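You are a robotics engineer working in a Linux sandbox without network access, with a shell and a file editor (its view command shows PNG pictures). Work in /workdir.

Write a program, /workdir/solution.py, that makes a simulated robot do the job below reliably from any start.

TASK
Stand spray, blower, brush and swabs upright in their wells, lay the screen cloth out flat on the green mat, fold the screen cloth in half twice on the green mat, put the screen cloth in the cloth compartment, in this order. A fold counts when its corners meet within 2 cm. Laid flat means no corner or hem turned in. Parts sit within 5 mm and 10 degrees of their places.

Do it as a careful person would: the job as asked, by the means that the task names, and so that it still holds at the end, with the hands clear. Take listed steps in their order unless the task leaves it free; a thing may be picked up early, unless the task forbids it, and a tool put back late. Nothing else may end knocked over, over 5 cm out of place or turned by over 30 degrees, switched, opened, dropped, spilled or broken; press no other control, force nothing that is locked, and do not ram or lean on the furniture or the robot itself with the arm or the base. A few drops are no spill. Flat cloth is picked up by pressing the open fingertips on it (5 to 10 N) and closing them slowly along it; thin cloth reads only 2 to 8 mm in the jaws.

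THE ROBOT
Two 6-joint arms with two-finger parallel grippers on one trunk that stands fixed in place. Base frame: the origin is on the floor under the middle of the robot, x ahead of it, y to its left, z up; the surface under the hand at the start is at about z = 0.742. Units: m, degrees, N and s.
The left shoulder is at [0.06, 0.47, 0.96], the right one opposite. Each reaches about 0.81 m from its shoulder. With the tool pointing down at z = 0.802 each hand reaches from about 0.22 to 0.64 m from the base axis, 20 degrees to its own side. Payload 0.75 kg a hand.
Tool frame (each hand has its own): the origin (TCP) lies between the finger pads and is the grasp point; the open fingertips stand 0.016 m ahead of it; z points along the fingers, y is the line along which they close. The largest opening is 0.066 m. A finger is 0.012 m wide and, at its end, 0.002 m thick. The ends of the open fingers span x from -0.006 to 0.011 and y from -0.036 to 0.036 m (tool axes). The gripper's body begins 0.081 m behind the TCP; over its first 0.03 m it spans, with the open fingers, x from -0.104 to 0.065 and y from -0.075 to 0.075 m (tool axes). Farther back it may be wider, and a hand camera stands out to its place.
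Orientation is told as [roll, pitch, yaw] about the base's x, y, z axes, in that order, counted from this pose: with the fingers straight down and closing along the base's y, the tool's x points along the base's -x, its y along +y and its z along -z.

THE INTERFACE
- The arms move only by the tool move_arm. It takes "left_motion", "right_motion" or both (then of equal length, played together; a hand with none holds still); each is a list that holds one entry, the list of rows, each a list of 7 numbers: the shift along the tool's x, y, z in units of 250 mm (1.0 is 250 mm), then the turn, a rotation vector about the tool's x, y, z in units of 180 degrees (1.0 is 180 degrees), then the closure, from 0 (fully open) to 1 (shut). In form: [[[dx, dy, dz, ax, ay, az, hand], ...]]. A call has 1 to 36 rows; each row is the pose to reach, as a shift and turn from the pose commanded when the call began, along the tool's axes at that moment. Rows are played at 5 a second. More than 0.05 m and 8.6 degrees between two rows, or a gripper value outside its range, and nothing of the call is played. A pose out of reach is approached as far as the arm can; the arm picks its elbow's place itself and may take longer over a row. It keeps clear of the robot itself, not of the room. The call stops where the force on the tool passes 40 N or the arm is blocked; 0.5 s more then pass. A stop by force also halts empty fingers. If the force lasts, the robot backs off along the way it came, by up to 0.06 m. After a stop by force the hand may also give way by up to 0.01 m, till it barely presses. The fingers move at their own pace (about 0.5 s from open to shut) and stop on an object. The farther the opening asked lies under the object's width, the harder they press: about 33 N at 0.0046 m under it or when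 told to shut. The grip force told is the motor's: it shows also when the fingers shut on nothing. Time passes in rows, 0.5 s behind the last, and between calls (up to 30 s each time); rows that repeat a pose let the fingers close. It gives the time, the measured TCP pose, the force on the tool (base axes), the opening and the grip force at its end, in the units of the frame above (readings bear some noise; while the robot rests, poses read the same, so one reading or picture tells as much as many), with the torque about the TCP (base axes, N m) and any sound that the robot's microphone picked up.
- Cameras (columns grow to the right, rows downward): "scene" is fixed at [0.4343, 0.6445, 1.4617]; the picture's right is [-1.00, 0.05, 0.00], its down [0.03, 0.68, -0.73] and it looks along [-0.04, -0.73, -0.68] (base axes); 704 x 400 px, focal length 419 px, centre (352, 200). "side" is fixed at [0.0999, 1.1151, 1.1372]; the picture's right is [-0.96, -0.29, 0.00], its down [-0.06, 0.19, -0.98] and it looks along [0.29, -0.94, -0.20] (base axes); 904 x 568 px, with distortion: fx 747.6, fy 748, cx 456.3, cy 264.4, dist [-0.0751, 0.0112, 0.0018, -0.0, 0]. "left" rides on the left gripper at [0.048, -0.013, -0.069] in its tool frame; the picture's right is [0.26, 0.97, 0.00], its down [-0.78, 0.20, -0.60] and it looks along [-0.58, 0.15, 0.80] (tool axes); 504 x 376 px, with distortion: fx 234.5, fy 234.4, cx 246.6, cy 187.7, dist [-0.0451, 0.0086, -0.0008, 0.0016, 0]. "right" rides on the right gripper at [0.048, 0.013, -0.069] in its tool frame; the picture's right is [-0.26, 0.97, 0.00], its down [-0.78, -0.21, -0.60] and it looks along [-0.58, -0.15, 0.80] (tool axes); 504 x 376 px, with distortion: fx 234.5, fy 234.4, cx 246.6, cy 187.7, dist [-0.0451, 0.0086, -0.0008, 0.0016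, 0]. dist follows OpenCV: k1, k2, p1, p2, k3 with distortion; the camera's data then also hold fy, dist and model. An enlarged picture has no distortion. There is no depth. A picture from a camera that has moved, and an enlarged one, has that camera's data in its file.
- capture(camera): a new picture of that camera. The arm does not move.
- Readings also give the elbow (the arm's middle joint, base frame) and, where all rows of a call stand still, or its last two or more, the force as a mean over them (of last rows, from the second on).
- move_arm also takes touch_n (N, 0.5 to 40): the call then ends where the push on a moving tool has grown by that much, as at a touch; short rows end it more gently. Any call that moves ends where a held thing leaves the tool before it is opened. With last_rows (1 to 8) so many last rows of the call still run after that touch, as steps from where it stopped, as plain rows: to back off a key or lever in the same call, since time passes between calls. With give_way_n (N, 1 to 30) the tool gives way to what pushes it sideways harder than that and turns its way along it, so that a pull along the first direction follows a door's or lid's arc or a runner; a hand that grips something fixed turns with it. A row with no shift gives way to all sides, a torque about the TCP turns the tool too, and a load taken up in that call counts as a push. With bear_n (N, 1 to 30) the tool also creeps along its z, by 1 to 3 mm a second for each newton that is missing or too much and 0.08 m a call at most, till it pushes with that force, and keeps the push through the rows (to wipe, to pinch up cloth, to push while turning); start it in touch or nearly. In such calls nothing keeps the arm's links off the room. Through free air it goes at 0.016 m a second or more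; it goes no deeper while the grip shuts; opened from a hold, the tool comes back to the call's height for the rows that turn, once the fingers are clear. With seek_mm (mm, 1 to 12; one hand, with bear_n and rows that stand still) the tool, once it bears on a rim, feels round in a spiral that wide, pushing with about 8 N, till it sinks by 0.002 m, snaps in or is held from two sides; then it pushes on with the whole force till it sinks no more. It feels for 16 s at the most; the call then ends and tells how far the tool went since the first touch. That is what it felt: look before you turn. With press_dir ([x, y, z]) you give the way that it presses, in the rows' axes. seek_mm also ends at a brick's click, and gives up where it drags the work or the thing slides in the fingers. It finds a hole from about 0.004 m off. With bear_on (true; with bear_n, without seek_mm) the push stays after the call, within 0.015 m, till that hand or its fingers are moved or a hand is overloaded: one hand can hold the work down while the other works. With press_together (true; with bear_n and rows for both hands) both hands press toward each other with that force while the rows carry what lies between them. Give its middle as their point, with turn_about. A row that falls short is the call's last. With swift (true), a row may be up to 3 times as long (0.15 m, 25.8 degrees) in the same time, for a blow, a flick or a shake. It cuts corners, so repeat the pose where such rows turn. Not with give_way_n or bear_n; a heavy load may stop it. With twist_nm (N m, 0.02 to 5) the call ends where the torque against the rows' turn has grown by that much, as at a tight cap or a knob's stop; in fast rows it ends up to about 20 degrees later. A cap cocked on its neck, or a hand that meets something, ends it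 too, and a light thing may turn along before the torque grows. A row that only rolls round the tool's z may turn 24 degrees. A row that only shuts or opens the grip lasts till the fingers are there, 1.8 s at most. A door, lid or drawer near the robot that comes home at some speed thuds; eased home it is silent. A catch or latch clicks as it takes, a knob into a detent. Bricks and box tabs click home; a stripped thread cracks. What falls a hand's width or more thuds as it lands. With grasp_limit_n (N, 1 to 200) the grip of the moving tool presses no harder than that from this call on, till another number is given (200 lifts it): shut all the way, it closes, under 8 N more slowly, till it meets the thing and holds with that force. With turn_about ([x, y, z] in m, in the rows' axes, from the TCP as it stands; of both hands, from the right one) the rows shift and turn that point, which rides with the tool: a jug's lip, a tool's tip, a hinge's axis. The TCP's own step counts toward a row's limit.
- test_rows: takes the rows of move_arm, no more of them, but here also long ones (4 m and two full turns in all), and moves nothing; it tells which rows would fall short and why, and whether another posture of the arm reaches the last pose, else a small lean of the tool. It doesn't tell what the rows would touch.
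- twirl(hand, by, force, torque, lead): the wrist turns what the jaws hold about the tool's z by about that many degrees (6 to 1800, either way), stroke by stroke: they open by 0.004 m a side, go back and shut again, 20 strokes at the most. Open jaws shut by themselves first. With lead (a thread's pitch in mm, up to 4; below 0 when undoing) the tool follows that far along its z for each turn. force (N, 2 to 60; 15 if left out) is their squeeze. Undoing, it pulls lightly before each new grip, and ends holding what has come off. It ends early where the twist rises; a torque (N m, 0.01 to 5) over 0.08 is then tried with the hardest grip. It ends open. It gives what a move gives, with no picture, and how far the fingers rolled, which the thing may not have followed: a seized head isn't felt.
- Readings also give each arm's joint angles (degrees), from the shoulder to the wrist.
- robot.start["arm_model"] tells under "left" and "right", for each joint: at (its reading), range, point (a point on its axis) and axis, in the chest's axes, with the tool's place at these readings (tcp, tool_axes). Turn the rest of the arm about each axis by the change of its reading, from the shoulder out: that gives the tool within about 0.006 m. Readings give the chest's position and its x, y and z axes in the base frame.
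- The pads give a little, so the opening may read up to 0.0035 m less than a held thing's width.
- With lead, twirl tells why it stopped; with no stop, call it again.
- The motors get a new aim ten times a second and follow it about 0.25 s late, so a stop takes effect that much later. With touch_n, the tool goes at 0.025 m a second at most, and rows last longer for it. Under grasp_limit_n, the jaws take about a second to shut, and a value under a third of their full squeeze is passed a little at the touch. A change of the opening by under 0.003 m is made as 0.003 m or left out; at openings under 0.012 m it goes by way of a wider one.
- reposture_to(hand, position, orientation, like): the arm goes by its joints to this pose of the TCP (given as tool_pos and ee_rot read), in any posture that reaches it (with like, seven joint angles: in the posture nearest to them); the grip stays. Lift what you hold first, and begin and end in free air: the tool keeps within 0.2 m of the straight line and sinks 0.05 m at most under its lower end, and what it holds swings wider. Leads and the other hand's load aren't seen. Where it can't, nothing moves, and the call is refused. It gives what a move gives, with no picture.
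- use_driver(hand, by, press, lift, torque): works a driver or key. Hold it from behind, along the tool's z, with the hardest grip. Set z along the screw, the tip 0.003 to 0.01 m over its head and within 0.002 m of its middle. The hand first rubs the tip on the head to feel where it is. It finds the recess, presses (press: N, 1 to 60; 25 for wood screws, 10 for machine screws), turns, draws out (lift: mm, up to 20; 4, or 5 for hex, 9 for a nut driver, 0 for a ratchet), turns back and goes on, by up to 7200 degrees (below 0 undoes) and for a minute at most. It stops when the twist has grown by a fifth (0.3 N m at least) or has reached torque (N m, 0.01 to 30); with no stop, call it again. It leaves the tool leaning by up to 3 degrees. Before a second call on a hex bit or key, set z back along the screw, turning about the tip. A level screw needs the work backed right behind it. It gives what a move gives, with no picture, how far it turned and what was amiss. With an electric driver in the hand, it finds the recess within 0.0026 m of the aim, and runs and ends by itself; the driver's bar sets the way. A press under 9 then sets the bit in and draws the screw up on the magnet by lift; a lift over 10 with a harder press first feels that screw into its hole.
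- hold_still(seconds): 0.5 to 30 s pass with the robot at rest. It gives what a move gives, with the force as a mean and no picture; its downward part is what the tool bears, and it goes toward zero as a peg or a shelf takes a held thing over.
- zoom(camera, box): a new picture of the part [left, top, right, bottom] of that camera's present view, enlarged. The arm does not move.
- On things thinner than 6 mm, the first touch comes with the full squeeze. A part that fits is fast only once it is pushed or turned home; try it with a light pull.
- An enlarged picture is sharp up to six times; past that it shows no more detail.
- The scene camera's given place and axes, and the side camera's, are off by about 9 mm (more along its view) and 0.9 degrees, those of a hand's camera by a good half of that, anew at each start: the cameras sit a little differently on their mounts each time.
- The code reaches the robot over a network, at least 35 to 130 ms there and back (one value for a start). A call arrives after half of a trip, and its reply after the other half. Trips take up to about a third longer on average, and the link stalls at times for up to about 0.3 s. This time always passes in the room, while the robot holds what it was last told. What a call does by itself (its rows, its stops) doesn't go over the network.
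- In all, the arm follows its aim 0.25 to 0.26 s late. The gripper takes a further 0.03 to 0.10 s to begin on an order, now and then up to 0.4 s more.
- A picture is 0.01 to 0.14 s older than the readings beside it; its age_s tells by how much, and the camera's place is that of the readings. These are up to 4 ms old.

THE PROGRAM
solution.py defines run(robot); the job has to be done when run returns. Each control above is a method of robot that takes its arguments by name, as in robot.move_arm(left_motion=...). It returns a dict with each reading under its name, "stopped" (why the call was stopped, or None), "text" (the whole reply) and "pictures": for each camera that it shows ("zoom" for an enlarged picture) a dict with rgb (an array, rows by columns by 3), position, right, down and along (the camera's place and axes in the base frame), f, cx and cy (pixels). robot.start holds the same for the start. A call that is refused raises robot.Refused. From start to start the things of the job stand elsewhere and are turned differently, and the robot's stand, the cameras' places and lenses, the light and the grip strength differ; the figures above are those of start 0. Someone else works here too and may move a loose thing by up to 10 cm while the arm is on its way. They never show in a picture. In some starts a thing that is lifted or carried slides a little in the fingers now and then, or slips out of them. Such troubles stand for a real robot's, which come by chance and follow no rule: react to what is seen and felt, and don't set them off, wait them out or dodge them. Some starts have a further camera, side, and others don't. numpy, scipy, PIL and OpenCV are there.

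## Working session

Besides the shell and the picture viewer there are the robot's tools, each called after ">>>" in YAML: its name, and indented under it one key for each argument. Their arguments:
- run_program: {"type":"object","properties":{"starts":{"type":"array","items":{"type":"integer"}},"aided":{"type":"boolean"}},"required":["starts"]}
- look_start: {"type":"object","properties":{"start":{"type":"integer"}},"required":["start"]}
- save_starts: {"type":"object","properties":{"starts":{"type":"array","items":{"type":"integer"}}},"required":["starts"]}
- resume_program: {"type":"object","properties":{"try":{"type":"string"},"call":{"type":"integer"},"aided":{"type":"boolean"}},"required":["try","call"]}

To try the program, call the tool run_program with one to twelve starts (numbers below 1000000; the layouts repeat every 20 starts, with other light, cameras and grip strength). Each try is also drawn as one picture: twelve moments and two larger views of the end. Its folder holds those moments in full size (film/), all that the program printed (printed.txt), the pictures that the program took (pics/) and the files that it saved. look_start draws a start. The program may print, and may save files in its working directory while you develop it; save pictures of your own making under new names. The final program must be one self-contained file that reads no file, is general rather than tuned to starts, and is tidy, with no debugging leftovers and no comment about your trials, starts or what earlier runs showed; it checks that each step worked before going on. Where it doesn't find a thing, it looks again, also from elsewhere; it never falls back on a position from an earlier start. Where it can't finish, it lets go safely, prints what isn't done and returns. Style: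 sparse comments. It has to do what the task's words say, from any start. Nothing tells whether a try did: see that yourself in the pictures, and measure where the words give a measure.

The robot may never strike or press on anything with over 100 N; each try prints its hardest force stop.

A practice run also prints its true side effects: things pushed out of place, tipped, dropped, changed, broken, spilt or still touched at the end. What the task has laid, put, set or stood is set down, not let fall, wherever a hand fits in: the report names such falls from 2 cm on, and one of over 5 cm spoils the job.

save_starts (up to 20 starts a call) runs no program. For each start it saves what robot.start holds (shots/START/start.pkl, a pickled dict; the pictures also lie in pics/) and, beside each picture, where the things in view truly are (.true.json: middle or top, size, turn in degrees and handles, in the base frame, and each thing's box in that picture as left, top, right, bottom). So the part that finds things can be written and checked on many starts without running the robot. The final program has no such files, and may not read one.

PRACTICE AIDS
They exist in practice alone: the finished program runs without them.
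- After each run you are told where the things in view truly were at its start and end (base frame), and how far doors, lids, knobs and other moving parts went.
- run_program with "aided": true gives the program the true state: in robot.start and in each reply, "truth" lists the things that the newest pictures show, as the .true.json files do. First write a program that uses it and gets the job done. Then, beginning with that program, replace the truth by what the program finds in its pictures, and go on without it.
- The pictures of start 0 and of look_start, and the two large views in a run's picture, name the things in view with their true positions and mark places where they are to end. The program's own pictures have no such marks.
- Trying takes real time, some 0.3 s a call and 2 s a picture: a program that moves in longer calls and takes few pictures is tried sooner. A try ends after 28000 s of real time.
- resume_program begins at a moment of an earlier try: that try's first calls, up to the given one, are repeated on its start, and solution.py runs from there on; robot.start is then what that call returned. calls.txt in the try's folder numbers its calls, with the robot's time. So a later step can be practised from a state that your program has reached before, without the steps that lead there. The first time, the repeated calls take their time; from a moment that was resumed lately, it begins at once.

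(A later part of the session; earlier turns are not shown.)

```bash
cd /workdir; python3 dev/cl.py -b runs/060* | cut -c1-330
```

```text
== runs/060_start35
CHECKPOINT items call 222 time 399.1 
n38_look c226 0.2 (a0.170, [0.103, 0.239]) | draw | P0.0021 
n39_look c242 0.32 (a0.295, [0.118, 0.349]) | widen left 0.3312 
n40_look c250 0.32 (a0.302, [0.117, 0.362]) | draw | P0.0 | P0.0024 
n41_look c276 0.44 (a0.470, [0.155, 0.395]) | widen right 0.3752 | P0.0022 | span 0.322 
n43_look c299 0.57 (a0.604, [0.283, 0.3]) | P0.002 | span 0.226 
n45_look c328 0.86 FLAT sides [-52, 1, -11, -36] z [-1, 7, 7, 5] top 23 (a0.870, [0.279, 0.299]) | mis[0.038 0.02] -3.5 | P0.0022,0.0027 | span 0.231 
n47_look c355 0.95 FLAT sides [1, -21, -10, -5] z [3, 17, 12, 1] top 17 (a0.970, [0.304, 0.296]) | mis[0.017 0.011] -3.9 | P0.002,0.0016 | span 0.245 
n49_look c382 1.0 FLAT sides [-14, 0, -2, -8] z [3, 1, 7, 18] top 18 (a1.007, [0.3, 0.299]) | mis[0.006 0.009] -4.4 | P0.002,0.0021 | span 0.225 
n51_look c408 0.94 FLAT sides [-13, -19, -20, 1] z [7, 16, 1, 1] top 16 (a0.958, [0.302, 0.3]) | mis[0.024 0.016] 1.3 | P0.0089,0.0016 | span 0.228 
n53_look c438 0.99 FLAT sides [-24, -1, -14, -10] z [1, 1, 7, 19] top 19 (a1.005, [0.3, 0.298]) | mis[0.007 0.015] -7.7 |  [448] move_arm stopped: stopped in row 3 (right hand): the force on the tool passed its limit at 40 N (the readings are from after the stop) (hand on the other arm); the commanded pose is now the mea | P0.00
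n55_look c472 0.96 FLAT sides [-18, -6, -30, 0] z [19, 12, 1, 1] top 19 (a0.988, [0.295, 0.298]) | mis[0.011 0.014] -4.0 | LEFT-TOOL 5 (left hand) | LEFT-TOOL 5 (right hand) | P0.0024,0.0018 | span 0.225 
n57_look c500 0.99 FLAT sides [-19, 2, -7, -14] z [1, 1, 5, 15] top 15 (a1.006, [0.299, 0.298]) | mis[0.005 0.013] -6.2 | P0.0021,0.0022 | span 0.227 
n59_look c527 0.97 FLAT sides [-25, -12, -15, -16] z [10, 15, 1, 1] top 15 (a0.989, [0.302, 0.299]) | mis[0.01 0.018] -3.6 |  [528] move_arm stopped: stopped in row 8 (left hand): the force on the tool passed its limit at 40 N (the readings are from after the stop) (hand on the other arm); the commanded pose is now the meas |  [
n60_look c587 0.96 FLAT sides [-20, -8, -13, -20] z [8, 16, 1, 1] top 16 (a0.984, [0.299, 0.298]) | mis[0.013 0.013] -3.2 |  [588] move_arm stopped: stopped in row 8 (left hand): the force on the tool passed its limit at 40 N (the readings are from after the stop) (hand on the other arm); the commanded pose is now the meas |  [5
n61_look c606 0.96 FLAT sides [-20, -8, -13, -20] z [8, 16, 1, 1] top 16 (a0.986, [0.299, 0.295]) | mis[0.012 0.014] -3.2 | draw | P0.0016 
n62_look c621 0.45 (a0.443, [0.15, 0.352]) | widen left 0.3247 
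n63_look c629 0.46 (a0.462, [0.15, 0.355]) | draw | P0.0023 
n64_look c646 0.43 (a0.483, [0.172, 0.322]) | widen right 0.3014 
n65_look c654 0.43 (a0.432, [0.163, 0.311]) | draw | P0.0018 
n66_look c669 0.48 (a0.491, [0.177, 0.332]) | widen left 0.3282 
n67_look c677 0.5 (a0.503, [0.178, 0.347]) | draw | LEFT-TOOL 5 (right hand) | P0.0023 
n68_look c692 0.53 (a0.581, [0.198, 0.354]) | widen right 0.3284 
n69_look c700 0.54 (a0.546, [0.189, 0.343]) | draw | P0.0018 
n70_look c714 0.53 (a0.554, [0.193, 0.361]) | widen left 0.3563 | P0.0009 | span 0.312 
n72_look c736 0.53 (a0.551, [0.25, 0.297]) | LEFT-TOOL 4 (right hand) | P0.0 | P0.0024 | span 0.233 
n74_look c773 0.63 (a0.641, [0.297, 0.25]) | draw | P0.0019 
n75_look c787 0.46 (a0.492, [0.162, 0.383]) | widen right 0.3501 | P0.002 | span 0.318 
n77_look c811 0.55 (a0.588, [0.221, 0.393]) | P0.0016 | span 0.198 
n79_look c836 0.59 (a0.575, [0.292, 0.241]) |  [842] move_arm note: left hand out of reach, approached as far as the arm can: row 3 (row 3: joint 2 at its end (1 is at the shoulder); short by 0.0 m and 0.0 degrees) |  [844] move_arm note: left hand out of reach, approached as far as the arm can: row 6 (row 6: joint 2 at its end 
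n81_look c862 0.59 (a0.609, [0.247, 0.293]) | P0.0022,0.0025 | span 0.222 
n83_look c888 0.95 FLAT sides [-12, -8, -26, -5] z [3, 16, 1, 10] top 18 (a0.971, [0.301, 0.294]) | mis[0.026 0.009] -3.6 |  [898] move_arm stopped: stopped in row 3 (right hand): the force on the tool passed its limit at 41 N (the readings are from after the stop) (hand on the other arm); the commanded pose is now the mea |  [9
n85_look c920 0.93 FLAT sides [-13, -35, -9, -7] z [1, 10, 8, 12] top 19 (a0.942, [0.292, 0.295]) | mis[0.022 0.01] 1.5 | P0.0023,0.008 | span 0.230 
n87_look c950 0.96 FLAT sides [-18, -22, -1, -18] z [20, 4, 1, 16] top 20 (a0.988, [0.299, 0.298]) | mis[0.008 0.013] -4.4 | P0.0019,0.0022 | span 0.232 
n89_look c980 0.95 FLAT sides [-6, -16, -9, -17] z [1, 17, 16, 12] top 17 (a0.981, [0.301, 0.297]) | mis[0.015 0.011] -3.3 | P0.0023,0.0018 | span 0.227 
n91_look c1007 0.9 FLAT sides [-31, -38, 0, -4] z [1, 1, 1, 7] top 21 (a0.925, [0.297, 0.294]) | mis[0.034 0.013] -7.2 | P0.0016,0.0021 | span 0.234 
n93_look c1034 0.94 FLAT sides [-36, -40, -5, -7] z [1, 16, 12, 14] top 28 (a0.954, [0.301, 0.294]) | mis[0.025 0.017] 5.2 | LEFT-TOOL 5 (right hand) | P0.0018,0.0027 | span 0.228 
n95_look c1064 0.94 FLAT sides [-12, -18, -12, -10] z [1, 6, 18, 14] top 18 (a0.959, [0.297, 0.294]) | mis[0.024 0.013] 5.7 | P0.0023,0.0021 | span 0.228 
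n97_look c1094 0.95 FLAT sides [-15, -17, 1, -9] z [14, 3, 1, 16] top 16 (a0.981, [0.295, 0.299]) | mis[0.012 0.006] -4.6 | LEFT-TOOL 5 (left hand) | P0.002,0.0023 | span 0.229 
n99_look c1124 1.0 FLAT sides [-8, -17, 0, -5] z [3, 16, 5, 13] top 16 (a1.002, [0.299, 0.298]) | mis[0.007 0.01] -0.9 | P0.0027,0.0022 | span 0.273 
n101_look c1150 0.5 STRIP [-3, 3, 15]=15 [1, 7, 17]=18 (a0.498, [0.151, 0.299]) | mis[0.013 0.008] -0.0 | P0.0089 | second [0.386 -0.244] [0.389 -0.216] [0.393 0.053] 0.0089 
n102_look c1169 0.27 PACKET max 33 [[-3, -7, 33], [-7, 1, 9], [6, 5, 16], [4, 2, 1]] top 33 (a0.254, [0.153, 0.147]) | mis[0.006 0.005] 0.0 | items [(0.74, [0.519, -0.379, 0.744])), (0.91, [0.52 , -0.437, 0.744])), (0.75, [0.518, -0.489, 0.744])), (0.62, [0.518, -0.534, 0.744]))] | P0.0078 | stow [0.389 -0.099] 0.0386 0.0078 | i
n107_stowed c1188 0.25 PACKET max 39 [[-2, -11, 36], [-5, -2, 10], [4, 3, 14], [3, 10, 3]] top 36 (a0.258, [0.16, 0.151]) | off [-0.001 0.006] 2.6121 (0.0106, 0.0178) | The kit is packed.
== runs/060_start36
CHECKPOINT items call 229 time 400.7 
n39_look c237 0.26 (a0.220, [0.155, 0.247]) | draw | P0.0018 
n40_look c251 0.26 (a0.256, [0.13, 0.268]) | widen left 0.2619 
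n41_look c259 0.27 (a0.250, [0.12, 0.258]) | draw | P0.0018 
n42_look c276 0.42 (a0.468, [0.205, 0.332]) | widen right 0.3160 
n43_look c284 0.43 (a0.426, [0.198, 0.293]) | draw | P0.0027 
n44_look c297 0.46 (a0.442, [0.164, 0.375]) | widen left 0.3663 | P0.0021 | span 0.315 
n46_look c318 0.67 (a0.696, [0.287, 0.295]) | P0.0024 | span 0.228 
n48_look c343 0.87 FLAT sides [-49, -33, -41, 1] z [35, 25, 4, 1] top 35 (a0.875, [0.278, 0.295]) | LEFT-TOOL 5 (left hand) | LEFT-TOOL 4 (right hand) | P0.0018,0.0 | P0.0021 | span 0.226 
n50_look c380 0.97 FLAT sides [-3, -11, -1, -5] z [9, 5, 7, 5] top 13 (a0.991, [0.3, 0.293]) | mis[0.009 0.007] 3.2 | P0.0024,0.0024 | span 0.274 
n52_look c408 0.51 STRIP [3, -6, 10]=12 [-1, -6, 12]=13 (a0.499, [0.15, 0.298]) | mis[0.01 0.008] -2.0 | P0.0024 | second [0.385 -0.244] [0.388 -0.213] [0.397 0.052] 0.0024 
n53_look c427 0.27 (a0.253, [0.157, 0.151]) | mis[0.011 0.012] -1.9 | items [(0.78, [0.521, -0.381, 0.744])), (0.94, [0.522, -0.439, 0.744])), (0.81, [0.521, -0.491, 0.744])), (0.72, [0.521, -0.537, 0.744]))] | P0.0036 | stow [0.393 -0.091] 0.0361 0.0036 | items [(0.77, [0.522, -0.381, 0.744])), (0.92, [0.52 , -0.439, 0.744])), 
n58_stowed c445 0.25 PACKET max 24 [[-4, 6, 4], [-1, -14, 17], [6, 7, 14], [-2, 0, 10]] top 40 (a0.247, [0.16, 0.15]) | off [0. -0.008] 5.0679 (0.0165, 0.0134) | The kit is packed.
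== runs/060_start37
CHECKPOINT items call 232 time 419.8 
n43_look c236 0.18 (a0.149, [0.135, 0.206]) | draw | P0.0042 
n44_look c258 0.19 (a0.203, [0.126, 0.202]) | widen left 0.1084 
n45_look c266 0.2 (a0.177, [0.136, 0.18]) | draw | P0.0014 
n46_look c281 0.38 (a0.365, [0.133, 0.368]) | widen left 0.3576 | P0.0036 | span 0.315 
n48_look c302 0.42 (a0.429, [0.179, 0.385]) | P0.0025 | span 0.243 
n50_look c326 0.81 (a0.821, [0.254, 0.296]) | LEFT-TOOL 5 (left hand) | P0.0022,0.0017 | span 0.226 
n52_look c354 0.99 FLAT sides [-8, -14, -19, -3] z [1, 20, 7, 1] top 20 (a0.996, [0.299, 0.298]) | mis[0.008 0.011] -5.3 | P0.002,0.0078 | span 0.229 
n54_look c381 0.97 FLAT sides [-11, -5, -2, -12] z [7, 1, 2, 16] top 16 (a0.990, [0.299, 0.299]) | mis[0.011 0.008] -1.1 | P0.0022,0.0017 | span 0.232 
n56_look c410 0.99 FLAT sides [-5, -22, -25, 0] z [1, 14, 1, 1] top 18 (a1.001, [0.299, 0.297]) | mis[0.007 0.018] -4.5 | P0.0017,0.0025 | span 0.229 
n58_look c437 0.98 FLAT sides [-14, -18, -15, -13] z [6, 1, 4, 18] top 18 (a0.989, [0.3, 0.299]) | mis[0.012 0.016] 2.5 |  [438] move_arm stopped: stopped in row 10 (left hand): the force on the tool passed its limit at 40 N (the readings are from after the stop) (hand on the other arm); the commanded pose is now the mea |  [448
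n60_look c472 0.97 FLAT sides [-27, -16, -32, -7] z [1, 17, 1, 1] top 17 (a0.967, [0.29, 0.297]) | mis[0.015 0.017] 3.7 |  [482] move_arm stopped: stopped in row 3 (right hand): the force on the tool passed its limit at 40 N (the readings are from after the stop) (hand on the other arm); the commanded pose is now the mea |  [487
n61_look c507 0.4 (a0.389, [0.173, 0.29]) | draw | P0.0025 | LEFT-TOOL 8 (right hand) | LOST draw_out>carry 
n62_look c527 0.34 (a0.318, [0.15, 0.289]) | draw | P0.002 |  [537] move_arm stopped: stopped in row 15 (right hand): the force on the tool passed its limit at 40 N (the readings are from after the stop); the commanded pose is now the measured one | LOST draw_out>carry 
n63_look c551 0.3 (a0.278, [0.154, 0.234]) | draw | LEFT-TOOL 4 (right hand) | P0.0022 |  [565] move_arm stopped: stopped in row 7 (right hand): the force on the tool passed its limit at 40 N (the readings are from after the stop); the commanded pose is now the measured one | LOST draw_out>carry 
n64_look c579 0.24 (a0.217, [0.166, 0.213]) | draw | P0.0022 |  [589] move_arm stopped: stopped in row 7 (right hand): the force on the tool passed its limit at 40 N (the readings are from after the stop); the commanded pose is now the measured one | LOST draw_out>carry 
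n65_look c604 0.22 (a0.194, [0.159, 0.199]) | draw | P0.0017 |  [614] move_arm stopped: stopped in row 11 (left hand): the force on the tool passed its limit at 40 N (the readings are from after the stop); the commanded pose is now the measured one | LOST draw_out>carry 
n66_look c628 0.24 (a0.219, [0.128, 0.207]) | draw | P0.002 |  [638] move_arm stopped: stopped in row 12 (right hand): the force on the tool passed its limit at 40 N (the readings are from after the stop); the commanded pose is now the measured one | LOST draw_out>carry 
n67_look c652 0.23 (a0.206, [0.142, 0.224]) | draw | P0.0045 |  [662] move_arm stopped: stopped in row 7 (right hand): the force on the tool passed its limit at 40 N (the readings are from after the stop); the commanded pose is now the measured one | LOST draw_out>carry 
n68_look c676 0.21 (a0.196, [0.126, 0.222]) | draw | P0.0017 |  [687] move_arm stopped: stopped in row 3 (left hand): the force on the tool passed its limit at 40 N (the readings are from after the stop); the commanded pose is now the measured one | LOST draw_out>carry 
n69_look c699 0.22 (a0.194, [0.13, 0.217]) | draw | P0.0034 |  [713] move_arm stopped: stopped in row 6 (right hand): the force on the tool passed its limit at 40 N (the readings are from after the stop); the commanded pose is now the measured one | LOST draw_out>carry 
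n70_look c727 0.21 (a0.191, [0.12, 0.203]) | draw | P0.0017 |  [738] move_arm stopped: stopped in row 3 (left hand): the force on the tool passed its limit at 40 N (the readings are from after the stop); the commanded pose is now the measured one | LOST draw_out>carry 
n71_look c750 0.23 (a0.209, [0.129, 0.208]) | draw | P0.0034 |  [765] move_arm stopped: stopped in row 9 (right hand): the force on the tool passed its limit at 40 N (the readings are from after the stop); the commanded pose is now the measured one | LOST draw_out>carry 
n72_look c779 0.21 (a0.183, [0.112, 0.188]) | draw | P0.0022 |  [790] move_arm stopped: stopped in row 4 (right hand): the force on the tool passed its limit at 40 N (the readings are from after the stop); the commanded pose is now the measured one | LOST draw_out>carry |  [793] move_arm stopped: stopped in row 3 (right hand): t
n73_look c805 0.21 (a0.189, [0.109, 0.2]) | draw | P0.0067 |  [815] move_arm stopped: stopped in row 7 (right hand): the force on the tool passed its limit at 40 N (the readings are from after the stop); the commanded pose is now the measured one | LOST draw_out>carry 
n74_look c830 0.25 (a0.218, [0.125, 0.211]) | draw | P0.0017 |  [842] move_arm stopped: stopped in row 12 (right hand): the force on the tool passed its limit at 40 N (the readings are from after the stop); the commanded pose is now the measured one | LOST draw_out>carry 
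n75_look c856 0.25 (a0.230, [0.119, 0.221]) | draw | P0.0022 |  [865] move_arm stopped: stopped in row 7 (right hand): the force on the tool passed its limit at 40 N (the readings are from after the stop); the commanded pose is now the measured one | LOST draw_out>carry 
n76_look c879 0.22 (a0.194, [0.118, 0.236]) | draw | P0.0017 |  [890] move_arm stopped: stopped in row 3 (left hand): the force on the tool passed its limit at 40 N (the readings are from after the stop); the commanded pose is now the measured one | LOST draw_out>carry 
n77_look c902 0.24 (a0.211, [0.113, 0.24]) | draw | P0.0017 |  [913] move_arm stopped: stopped in row 3 (left hand): the force on the tool passed its limit at 40 N (the readings are from after the stop); the commanded pose is now the measured one | LOST draw_out>carry 
n78_look c925 0.24 (a0.219, [0.104, 0.243]) | draw | P0.0078 |  [936] move_arm stopped: stopped in row 9 (right hand): the force on the tool passed its limit at 40 N (the readings are from after the stop); the commanded pose is now the measured one | LOST draw_out>carry 
n79_look c950 0.24 (a0.209, [0.23, 0.11]) | draw | P0.002 |  [960] move_arm stopped: stopped in row 3 (left hand): the force on the tool passed its limit at 40 N (the readings are from after the stop); the commanded pose is now the measured one | LOST draw_out>carry 
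n80_look c972 0.24 (a0.222, [0.233, 0.113]) | draw | P0.0036 |  [985] move_arm stopped: stopped in row 6 (right hand): the force on the tool passed its limit at 40 N (the readings are from after the stop); the commanded pose is now the measured one | LOST draw_out>carry 
n81_look c999 0.21 (a0.183, [0.112, 0.22]) | draw | P0.0022 |  [1013] move_arm stopped: stopped in row 3 (left hand): the force on the tool passed its limit at 40 N (the readings are from after the stop); the commanded pose is now the measured one | LOST draw_out>carry 
n82_look c1025 0.22 (a0.196, [0.113, 0.227]) | draw | P0.0017 |  [1038] move_arm stopped: stopped in row 3 (left hand): the force on the tool passed its limit at 40 N (the readings are from after the stop); the commanded pose is now the measured one | LOST draw_out>carry |  folder.work() |  ~~~~~~~~~~~^^ |  raise GiveUp("the clo
< truncated lines 95-109 >
... (a0.161, [0.106, 0.218]) | draw | P0.0068 
n39_look c238 0.32 (a0.326, [0.175, 0.252]) | widen left 0.2296 
n40_look c246 0.34 (a0.322, [0.181, 0.238]) | draw | P0.0023 
n41_look c262 0.33 (a0.321, [0.155, 0.282]) | widen left 0.2789 
n42_look c270 0.35 (a0.333, [0.157, 0.285]) | draw | P0.0021 
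n43_look c284 0.39 (a0.379, [0.125, 0.4]) | widen right 0.3849 | LEFT-TOOL 4 (left hand) | P0.0018 | span 0.339 
n45_look c309 0.65 (a0.671, [0.296, 0.302]) 
n46_look c316 0.66 (a0.658, [0.283, 0.301]) | draw | P0.0068 | LEFT-TOOL 20 (right hand) | LOST draw_out>carry 
n47_look c333 0.22 (a0.203, [0.171, 0.152]) | draw | P0.0018 
n48_look c346 0.28 (a0.295, [0.142, 0.242]) | widen left 0.2339 
n49_look c354 0.28 (a0.265, [0.185, 0.178]) | draw | P0.0018 
n50_look c367 0.41 (a0.405, [0.154, 0.393]) | widen right 0.3640 | P0.0018 | span 0.331 
n52_look c388 0.54 (a0.560, [0.206, 0.413]) | P0.0018 | span 0.231 
n54_look c413 0.57 (a0.567, [0.272, 0.237]) |  [417] move_arm note: left hand out of reach, approached as far as the arm can: row 7 (row 7: the arm would meet the other arm; short by 0.011 m and 1.0 degrees) |  [419] move_arm note: left hand out of reach, approached as far as the arm can: row 1 (row 1: the arm would meet the oth
n56_look c455 0.68 (a0.676, [0.3, 0.234]) | draw | P0.0018 
n57_look c468 0.3 (a0.311, [0.11, 0.348]) | widen right 0.3230 
n58_look c476 0.31 (a0.292, [0.109, 0.337]) | draw | P0.0023 
n59_look c489 0.41 (a0.391, [0.123, 0.379]) | widen left 0.3729 | P0.0018 | span 0.314 
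n61_look c513 0.48 (a0.492, [0.18, 0.384]) 
n62_look c520 0.49 (a0.483, [0.181, 0.387]) | draw | P0.0023 
n63_look c534 0.33 (a0.325, [0.17, 0.244]) | widen right 0.2277 
n64_look c542 0.33 (a0.312, [0.17, 0.231]) | draw | P0.0016 
n65_look c556 0.33 (a0.324, [0.151, 0.3]) | widen left 0.3113 
n66_look c564 0.34 (a0.328, [0.151, 0.304]) | draw | P0.0013 
n67_look c579 0.36 (a0.360, [0.13, 0.404]) | widen right 0.3994 | P0.0026 | span 0.344 
n69_look c600 0.45 (a0.457, [0.181, 0.413]) | P0.0029 | span 0.249 
n71_look c627 0.5 (a0.490, [0.194, 0.406]) | draw | LEFT-TOOL 4 (left hand) | P0.0021 
n72_look c641 0.35 (a0.322, [0.149, 0.349]) | widen left 0.3432 
n73_look c649 0.35 (a0.327, [0.155, 0.346]) | draw | P0.0031 
n74_look c663 0.37 (a0.371, [0.172, 0.348]) | widen right 0.3232 
n75_look c671 0.37 (a0.341, [0.169, 0.334]) | draw | P0.0018 
n76_look c685 0.35 (a0.352, [0.147, 0.294]) | widen left 0.2755 
n77_look c693 0.36 (a0.341, [0.15, 0.278]) | draw | P0.0021 
n78_look c708 0.38 (a0.380, [0.153, 0.378]) | widen right 0.3594 | LEFT-TOOL 3 (left hand) | P0.0 | P0.0021 | span 0.309 
n80_look c739 0.69 (a0.717, [0.311, 0.287]) 
n81_look c746 0.7 (a0.697, [0.293, 0.283]) | draw | P0.0026 
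n82_look c760 0.55 (a0.562, [0.297, 0.261]) | widen right 0.3267 
n83_look c768 0.56 (a0.537, [0.281, 0.255]) | P0.0023,0.0023 | span 0.221 
n85_look c793 0.85 (a0.859, [0.289, 0.287]) | mis[0.031 0.024] 8.9 |  [794] move_arm stopped: stopped in row 10 (left hand): the force on the tool passed its limit at 40 N (the readings are from after the stop) (hand on the other arm); the commanded pose is now the mea |  [803] move_arm stopped: stopped in row 3 (right hand): th
n87_look c836 0.92 FLAT sides [-30, -21, -24, -12] z [16, 14, 4, 1] top 16 (a0.936, [0.3, 0.29]) | mis[0.026 0.015] -3.2 |  [837] move_arm stopped: stopped in row 8 (left hand): the force on the tool passed its limit at 40 N (the readings are from after the stop) (hand on the other arm); the commanded pose is now the meas | LOST
n88_look c857 0.92 FLAT sides [-30, -21, -24, -12] z [16, 14, 4, 1] top 16 (a0.930, [0.299, 0.293]) | mis[0.027 0.015] -3.4 |  [858] move_arm stopped: stopped in row 9 (left hand): the force on the tool passed its limit at 40 N (the readings are from after the stop) (hand on the other arm); the commanded pose is now the meas |  
n89_look c876 0.92 FLAT sides [-30, -21, -24, -12] z [16, 14, 4, 1] top 16 (a0.933, [0.299, 0.295]) | mis[0.026 0.015] -3.4 | draw | P0.0018 
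n90_look c894 0.56 (a0.573, [0.202, 0.341]) | widen left 0.3414 
n91_look c902 0.57 (a0.568, [0.205, 0.334]) | LOST lay_by_best>pinch>touch 
n92_look c920 0.57 (a0.567, [0.205, 0.333]) | LOST lay_by_best>pinch>touch 
n93_look c938 0.57 (a0.567, [0.206, 0.333]) | draw | P0.0016 
n94_look c952 0.5 (a0.528, [0.162, 0.37]) | widen right 0.3417 
n95_look c960 0.51 (a0.508, [0.16, 0.356]) | draw | P0.0018 
n96_look c976 0.6 (a0.624, [0.201, 0.374]) | widen left 0.3500 | LEFT-TOOL 5 (right hand) | P0.0018 | span 0.306 
n98_look c998 0.49 (a0.511, [0.21, 0.36]) | P0.0 | P0.0021 | span 0.195 
n100_look c1032 0.62 (a0.620, [0.303, 0.231]) | P0.0057,0.0021 | span 0.224 
n102_look c1060 0.55 (a0.576, [0.214, 0.316]) | draw | P0.0016 
n103_look c1074 0.33 (a0.328, [0.131, 0.327]) | widen right 0.3054 
n104_look c1082 0.34 (a0.324, [0.13, 0.322]) | draw | P0.0026 
n105_look c1095 0.36 (a0.341, [0.139, 0.322]) | widen left 0.3109 
n106_look c1103 0.38 (a0.353, [0.141, 0.331]) | draw | LEFT-TOOL 3 (right hand) | P0.0065 
n107_look c1117 0.32 (a0.323, [0.138, 0.316]) | widen right 0.3064 |  folder.work() |  ~~~~~~~~~~~^^ |  raise GiveUp("the cloth could not be folded") | <run_path>.GiveUp: the cloth could not be folded | Stopped: the cloth could not be folded. Not done: lay the cloth out flat, fold it once, fold it a second time, put it in its co
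== runs/060_start43
CHECKPOINT items call 211 time 388.1 
n38_look c215 0.19 (a0.150, [0.108, 0.23]) | draw | P0.0027 
n39_look c227 0.26 (a0.250, [0.132, 0.266]) | widen left 0.2359 
n40_look c235 0.27 (a0.263, [0.126, 0.277]) | draw | P0.0016 
n41_look c248 0.45 (a0.457, [0.151, 0.394]) | widen right 0.3815 | LEFT-TOOL 4 (left hand) | P0.0 | P0.0023 | span 0.339 
n43_look c281 0.57 (a0.593, [0.279, 0.309]) | P0.002 | span 0.233 
n45_look c310 0.88 FLAT sides [-56, 0, -55, -9] z [1, 4, 25, 16] top 25 (a0.885, [0.265, 0.298]) | mis[0.037 0.004] 1.9 | P0.0016,0.0027 | span 0.232 
n47_look c338 0.98 FLAT sides [1, -12, -13, -1] z [3, 16, 1, 1] top 16 (a0.986, [0.301, 0.297]) | mis[0.014 0.007] 1.8 | P0.0016,0.0023 | span 0.233 
n49_look c367 0.99 FLAT sides [2, 0, -4, -3] z [3, 1, 7, 1] top 10 (a1.001, [0.3, 0.3]) | mis[0.008 0.007] -4.6 | P0.0023,0.0023 | span 0.273 
n51_look c395 0.5 STRIP [2, -3, 5]=6 [4, -4, 6]=8 (a0.512, [0.151, 0.299]) | mis[0.004 0.004] -0.1 | P0.0027 | second [0.392 -0.245] [0.394 -0.217] [0.394 0.052] 0.0027 
n52_look c414 0.26 PACKET max 17 [[1, 4, 1], [-9, -7, 8], [4, 4, 7], [4, 0, 4]] top 21 (a0.250, [0.154, 0.146]) | mis[0.009 0.004] 0.0 | items [(0.74, [0.524, -0.38 , 0.744])), (0.89, [0.526, -0.438, 0.744])), (0.74, [0.523, -0.489, 0.744])), (0.62, [0.524, -0.534, 0.744]))] | P0.0086 | stow [0.394 -0.096] 0.0373 0.0086 | items 
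n57_stowed c435 0.26 PACKET max 26 [[1, 9, 3], [-6, -16, 10], [4, 1, 9], [2, 6, 7]] top 31 (a0.251, [0.152, 0.153]) | off [-0.003 -0.] 4.5015 (0.0108, 0.0058) | The kit is packed.
== runs/060_start45
CHECKPOINT items call 224 time 395.5 
n37_look c228 0.2 (a0.172, [0.085, 0.256]) | draw | P0.0024 
n38_look c245 0.37 (a0.366, [0.162, 0.319]) | widen left 0.3229 
n39_look c253 0.41 (a0.401, [0.159, 0.333]) | draw | P0.0061 
n40_look c268 0.35 (a0.353, [0.126, 0.358]) | widen right 0.3403 
n41_look c276 0.37 (a0.351, [0.127, 0.357]) | draw | P0.0031 
n42_look c290 0.29 (a0.271, [0.121, 0.339]) | widen left 0.3400 
n43_look c298 0.31 (a0.284, [0.117, 0.358]) | draw | P0.0019 
n44_look c313 0.33 (a0.328, [0.13, 0.386]) | widen right 0.3735 | P0.002 | span 0.319 
n46_look c338 0.44 (a0.476, [0.199, 0.408]) | P0.0014 | span 0.234 
n48_look c367 0.93 FLAT sides [-40, -36, -2, -3] z [26, 1, 1, 17] top 26 (a0.949, [0.3, 0.294]) | mis[0.029 0.016] -3.6 | P0.0019,0.0024 | span 0.224 
n50_look c394 0.95 FLAT sides [-17, -23, -19, -1] z [1, 16, 6, 1] top 16 (a0.971, [0.301, 0.294]) | mis[0.012 0.01] 1.1 | P0.0024,0.0024 | span 0.229 
n52_look c424 0.96 FLAT sides [-27, -35, -5, -14] z [20, 1, 1, 21] top 21 (a0.989, [0.3, 0.298]) | mis[0.016 0.017] -2.5 |  [433] move_arm stopped: stopped in row 3 (right hand): the force on the tool passed its limit at 40 N (the readings are from after the stop) (hand on the other arm); the commanded pose is now the mea |  [43
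n53_look c480 0.93 FLAT sides [-26, -30, -10, -41] z [20, 1, 1, 21] top 21 (a0.953, [0.291, 0.294]) | mis[0.014 0.017] -3.6 |  [489] move_arm stopped: stopped in row 3 (left hand): the force on the tool passed its limit at 40 N (the readings are from after the stop) (hand on the other arm); the commanded pose is now the meas |  
n55_look c512 0.94 FLAT sides [-10, -36, -8, -21] z [1, 15, 14, 1] top 16 (a0.958, [0.292, 0.296]) | mis[0.023 0.013] -6.0 | P0.0026,0.0024 | span 0.227 
n57_look c542 0.96 FLAT sides [-18, -26, 4, -23] z [19, 1, 1, 17] top 19 (a0.993, [0.297, 0.299]) | mis[0.015 0.015] -2.9 | P0.0026,0.0024 | span 0.225 
n59_look c569 0.96 FLAT sides [-8, -40, -11, -5] z [1, 16, 8, 1] top 18 (a0.991, [0.303, 0.298]) | mis[0.012 0.012] 4.4 | P0.0019,0.0022 | span 0.229 
n61_look c596 0.97 FLAT sides [-21, -21, 1, -15] z [19, 1, 1, 18] top 19 (a0.996, [0.298, 0.298]) | mis[0.013 0.011] -6.0 | P0.002,0.0026 | span 0.226 
n63_look c626 0.93 FLAT sides [-17, -17, -31, -63] z [1, 16, 25, 1] top 25 (a0.949, [0.294, 0.296]) | mis[0.024 0.019] 1.1 |  [636] move_arm stopped: stopped in row 3 (left hand): the force on the tool passed its limit at 40 N (the readings are from after the stop) (hand on the other arm); the commanded pose is now the meas | P0
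n65_look c660 0.92 FLAT sides [-22, -46, 0, -52] z [17, 1, 1, 12] top 17 (a0.950, [0.285, 0.297]) | mis[0.025 0.017] -5.7 | P0.0026,0.0026 | span 0.231 
n67_look c690 0.9 FLAT sides [-17, -40, -23, -68] z [1, 27, 8, 1] top 27 (a0.921, [0.295, 0.295]) | mis[0.03 0.02] -1.7 | P0.0022,0.0024 | span 0.229 
n69_look c717 0.92 FLAT sides [-27, -44, 2, -52] z [18, 1, 1, 10] top 18 (a0.948, [0.284, 0.297]) | mis[0.022 0.021] -2.6 | P0.002,0.0032 | span 0.227 
n71_look c745 0.86 FLAT sides [-21, -53, -15, -57] z [1, 11, 28, 1] top 31 (a0.877, [0.288, 0.298]) | P0.002,0.0022 | span 0.227 
n73_look c772 0.92 FLAT sides [-30, -22, -1, -54] z [6, 1, 1, 10] top 18 (a0.944, [0.284, 0.298]) | mis[0.028 0.022] -7.4 | P0.0026,0.0026 | span 0.228 
n75_look c799 0.88 FLAT sides [-22, -58, -6, -65] z [2, 3, 12, 1] top 16 (a0.877, [0.274, 0.296]) | mis[0.039 0.021] -0.0 | P0.0022,0.0024 | span 0.230 
n77_look c829 0.92 FLAT sides [-25, -40, 2, -56] z [8, 1, 1, 11] top 15 (a0.944, [0.283, 0.299]) | mis[0.026 0.02] -5.8 | P0.0029,0.0048 | span 0.224 
n79_look c859 0.87 FLAT sides [-19, -53, -10, -74] z [1, 3, 31, 1] top 31 (a0.886, [0.275, 0.297]) | mis[0.038 0.021] -4.6 |  [860] move_arm stopped: stopped in row 8 (left hand): the force on the tool passed its limit at 40 N (the readings are from after the stop); the commanded pose is now the measured one |  [866] reposture_t
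n80_look c919 0.87 FLAT sides [-27, -50, -10, -72] z [1, 3, 32, 1] top 32 (a0.892, [0.278, 0.297]) |  [922] move_arm stopped: stopped in row 5 (left hand): the force on the tool passed its limit at 40 N (the readings are from after the stop) (hand on the other arm); the commanded pose is now the meas |  [932] move_arm stopped: s
n81_look c961 0.87 FLAT sides [-23, -48, -11, -75] z [1, 3, 32, 1] top 32 (a0.871, [0.268, 0.296]) | draw | P0.0019 
n82_look c975 0.47 (a0.492, [0.169, 0.369]) | widen left 0.3411 
n83_look c983 0.5 (a0.505, [0.166, 0.367]) | draw | P0.0026 
n84_look c996 0.46 (a0.506, [0.192, 0.341]) | widen right 0.3316 
n85_look c1004 0.47 (a0.469, [0.198, 0.305]) | draw | P0.002 
n86_look c1019 0.43 (a0.435, [0.182, 0.309]) | widen left 0.3210 
n87_look c1027 0.43 (a0.423, [0.178, 0.311]) | draw | P0.002 
n88_look c1041 0.56 (a0.605, [0.205, 0.354]) | widen right 0.3620 | P0.002 | span 0.321 
n90_look c1063 0.53 (a0.559, [0.27, 0.296]) | P0.0015 | span 0.218 
n92_look c1092 0.63 (a0.623, [0.293, 0.257]) | P0.0017,0.002 | span 0.243 
n94_look c1122 0.94 FLAT sides [-38, -14, -4, -18] z [1, 10, 14, 1] top 16 (a0.947, [0.296, 0.295]) | mis[0.018 0.013] 8.5 |  [1123] move_arm stopped: stopped in row 13 (left hand): the force on the tool passed its limit at 40 N (the readings are from after the stop) (hand on the other arm); the commanded pose is now the me |  [
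n96_look c1154 0.88 FLAT sides [-32, -51, -2, -17] z [10, 1, 1, 16] top 29 (a0.877, [0.293, 0.285]) | mis[0.036 0.023] -9.5 | P0.0026,0.0019 | span 0.221 
n98_look c1183 0.95 FLAT sides [-23, -43, -18, -16] z [10, 5, 4, 16] top 23 (a0.953, [0.302, 0.293]) | mis[0.017 0.025] -5.8 |  [1184] move_arm stopped: stopped in row 11 (left hand): the force on the tool passed its limit at 40 N (the readings are from after the stop) (hand on the other arm); the commanded pose is now the me | 
== runs/060_start49
CHECKPOINT items call 219 time 381.2 
n41_look c223 0.23 (a0.192, [0.146, 0.207]) | draw | P0.0068 
n42_look c237 0.28 (a0.293, [0.134, 0.299]) | widen left 0.2713 
n43_look c245 0.28 (a0.270, [0.135, 0.288]) | draw | P0.0013 
n44_look c262 0.42 (a0.445, [0.16, 0.399]) | widen right 0.3701 | P0.0022 | span 0.315 
n46_look c283 0.66 (a0.685, [0.303, 0.305]) | P0.0022 | span 0.248 
n48_look c313 1.0 FLAT sides [3, 1, -7, -1] z [-1, 1, 5, 3] top 12 (a1.011, [0.3, 0.3]) | mis[0.007 0.006] -10.6 | LEFT-TOOL 5 (left hand) | P0.002,0.002 | span 0.231 
n50_look c341 0.98 FLAT sides [-13, 2, -2, -12] z [1, 4, 8, 10] top 10 (a0.998, [0.298, 0.299]) | mis[0.009 0.009] 4.3 | P0.0024,0.0024 | span 0.271 
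n52_look c369 0.52 STRIP [6, -2, 2]=6 [1, 5, 13]=13 (a0.506, [0.15, 0.302]) | mis[0.005 0.007] -0.9 | P0.0101 | second [0.388 -0.245] [0.39 -0.218] [0.395 0.053] 0.0101 
n53_look c389 0.31 (a0.284, [0.176, 0.172]) | mis[0.031 0.029] 0.0 | draw | P0.0013 
n54_look c404 0.53 (a0.552, [0.188, 0.37]) | widen left 0.3802 | P0.0018 | span 0.356 
n56_look c427 0.61 (a0.637, [0.302, 0.294]) | P0.0018 | span 0.248 
n58_look c455 0.99 FLAT sides [0, 0, 1, -7] z [1, 1, 6, 5] top 10 (a1.006, [0.302, 0.3]) | mis[0.007 0.006] -7.6 | LEFT-TOOL 4 (left hand) | P0.0024,0.0022 | span 0.272 
n60_look c485 0.52 STRIP [5, 3, 4]=7 [6, -2, 6]=8 (a0.512, [0.151, 0.299]) | mis[0.004 0.004] -0.9 | P0.0066 | second [0.389 -0.246] [0.392 -0.219] [0.394 0.051] 0.0066 
n61_look c505 0.26 PACKET max 21 [[-5, -3, 1], [-2, 4, 21], [5, 2, 10], [2, -4, 4]] top 21 (a0.249, [0.159, 0.145]) | mis[0.017 0.016] -2.2 | items [(0.77, [0.518, -0.383, 0.744])), (0.9, [0.514, -0.439, 0.744])), (0.78, [0.515, -0.493, 0.744])), (0.67, [0.517, -0.537, 0.744]))] | P0.0042 | stow [0.391 -0.087] 0.0344 0.0042 | it
n66_stowed c524 0.26 PACKET max 11 [[-3, -2, 3], [0, 0, 14], [3, 1, 6], [1, -1, 4]] top 23 (a0.257, [0.153, 0.152]) | off [-0.006 -0.006] 1.6228 (0.0072, 0.0055) | The kit is packed.
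```

```bash
cd /workdir && wc -l src/*.py && ls runs | tail -20
```

```text
   201 src/a_geometry.py
   378 src/b_arms.py
   189 src/c_calibration.py
   295 src/d_items.py
   162 src/e_sheet.py
   386 src/f_wells.py
   145 src/g_fingers.py
   174 src/h_spread.py
   105 src/i_folds.py
    30 src/z_run.py
  2065 total
048_start32
049_start32
050_start32
051_start32
052_start32
053_start32
054_start32
055_start32
056_start32
057_start32
058_start32
059_start32
060_start35
060_start36
060_start37
060_start38
060_start39
060_start43
060_start45
060_start49
```

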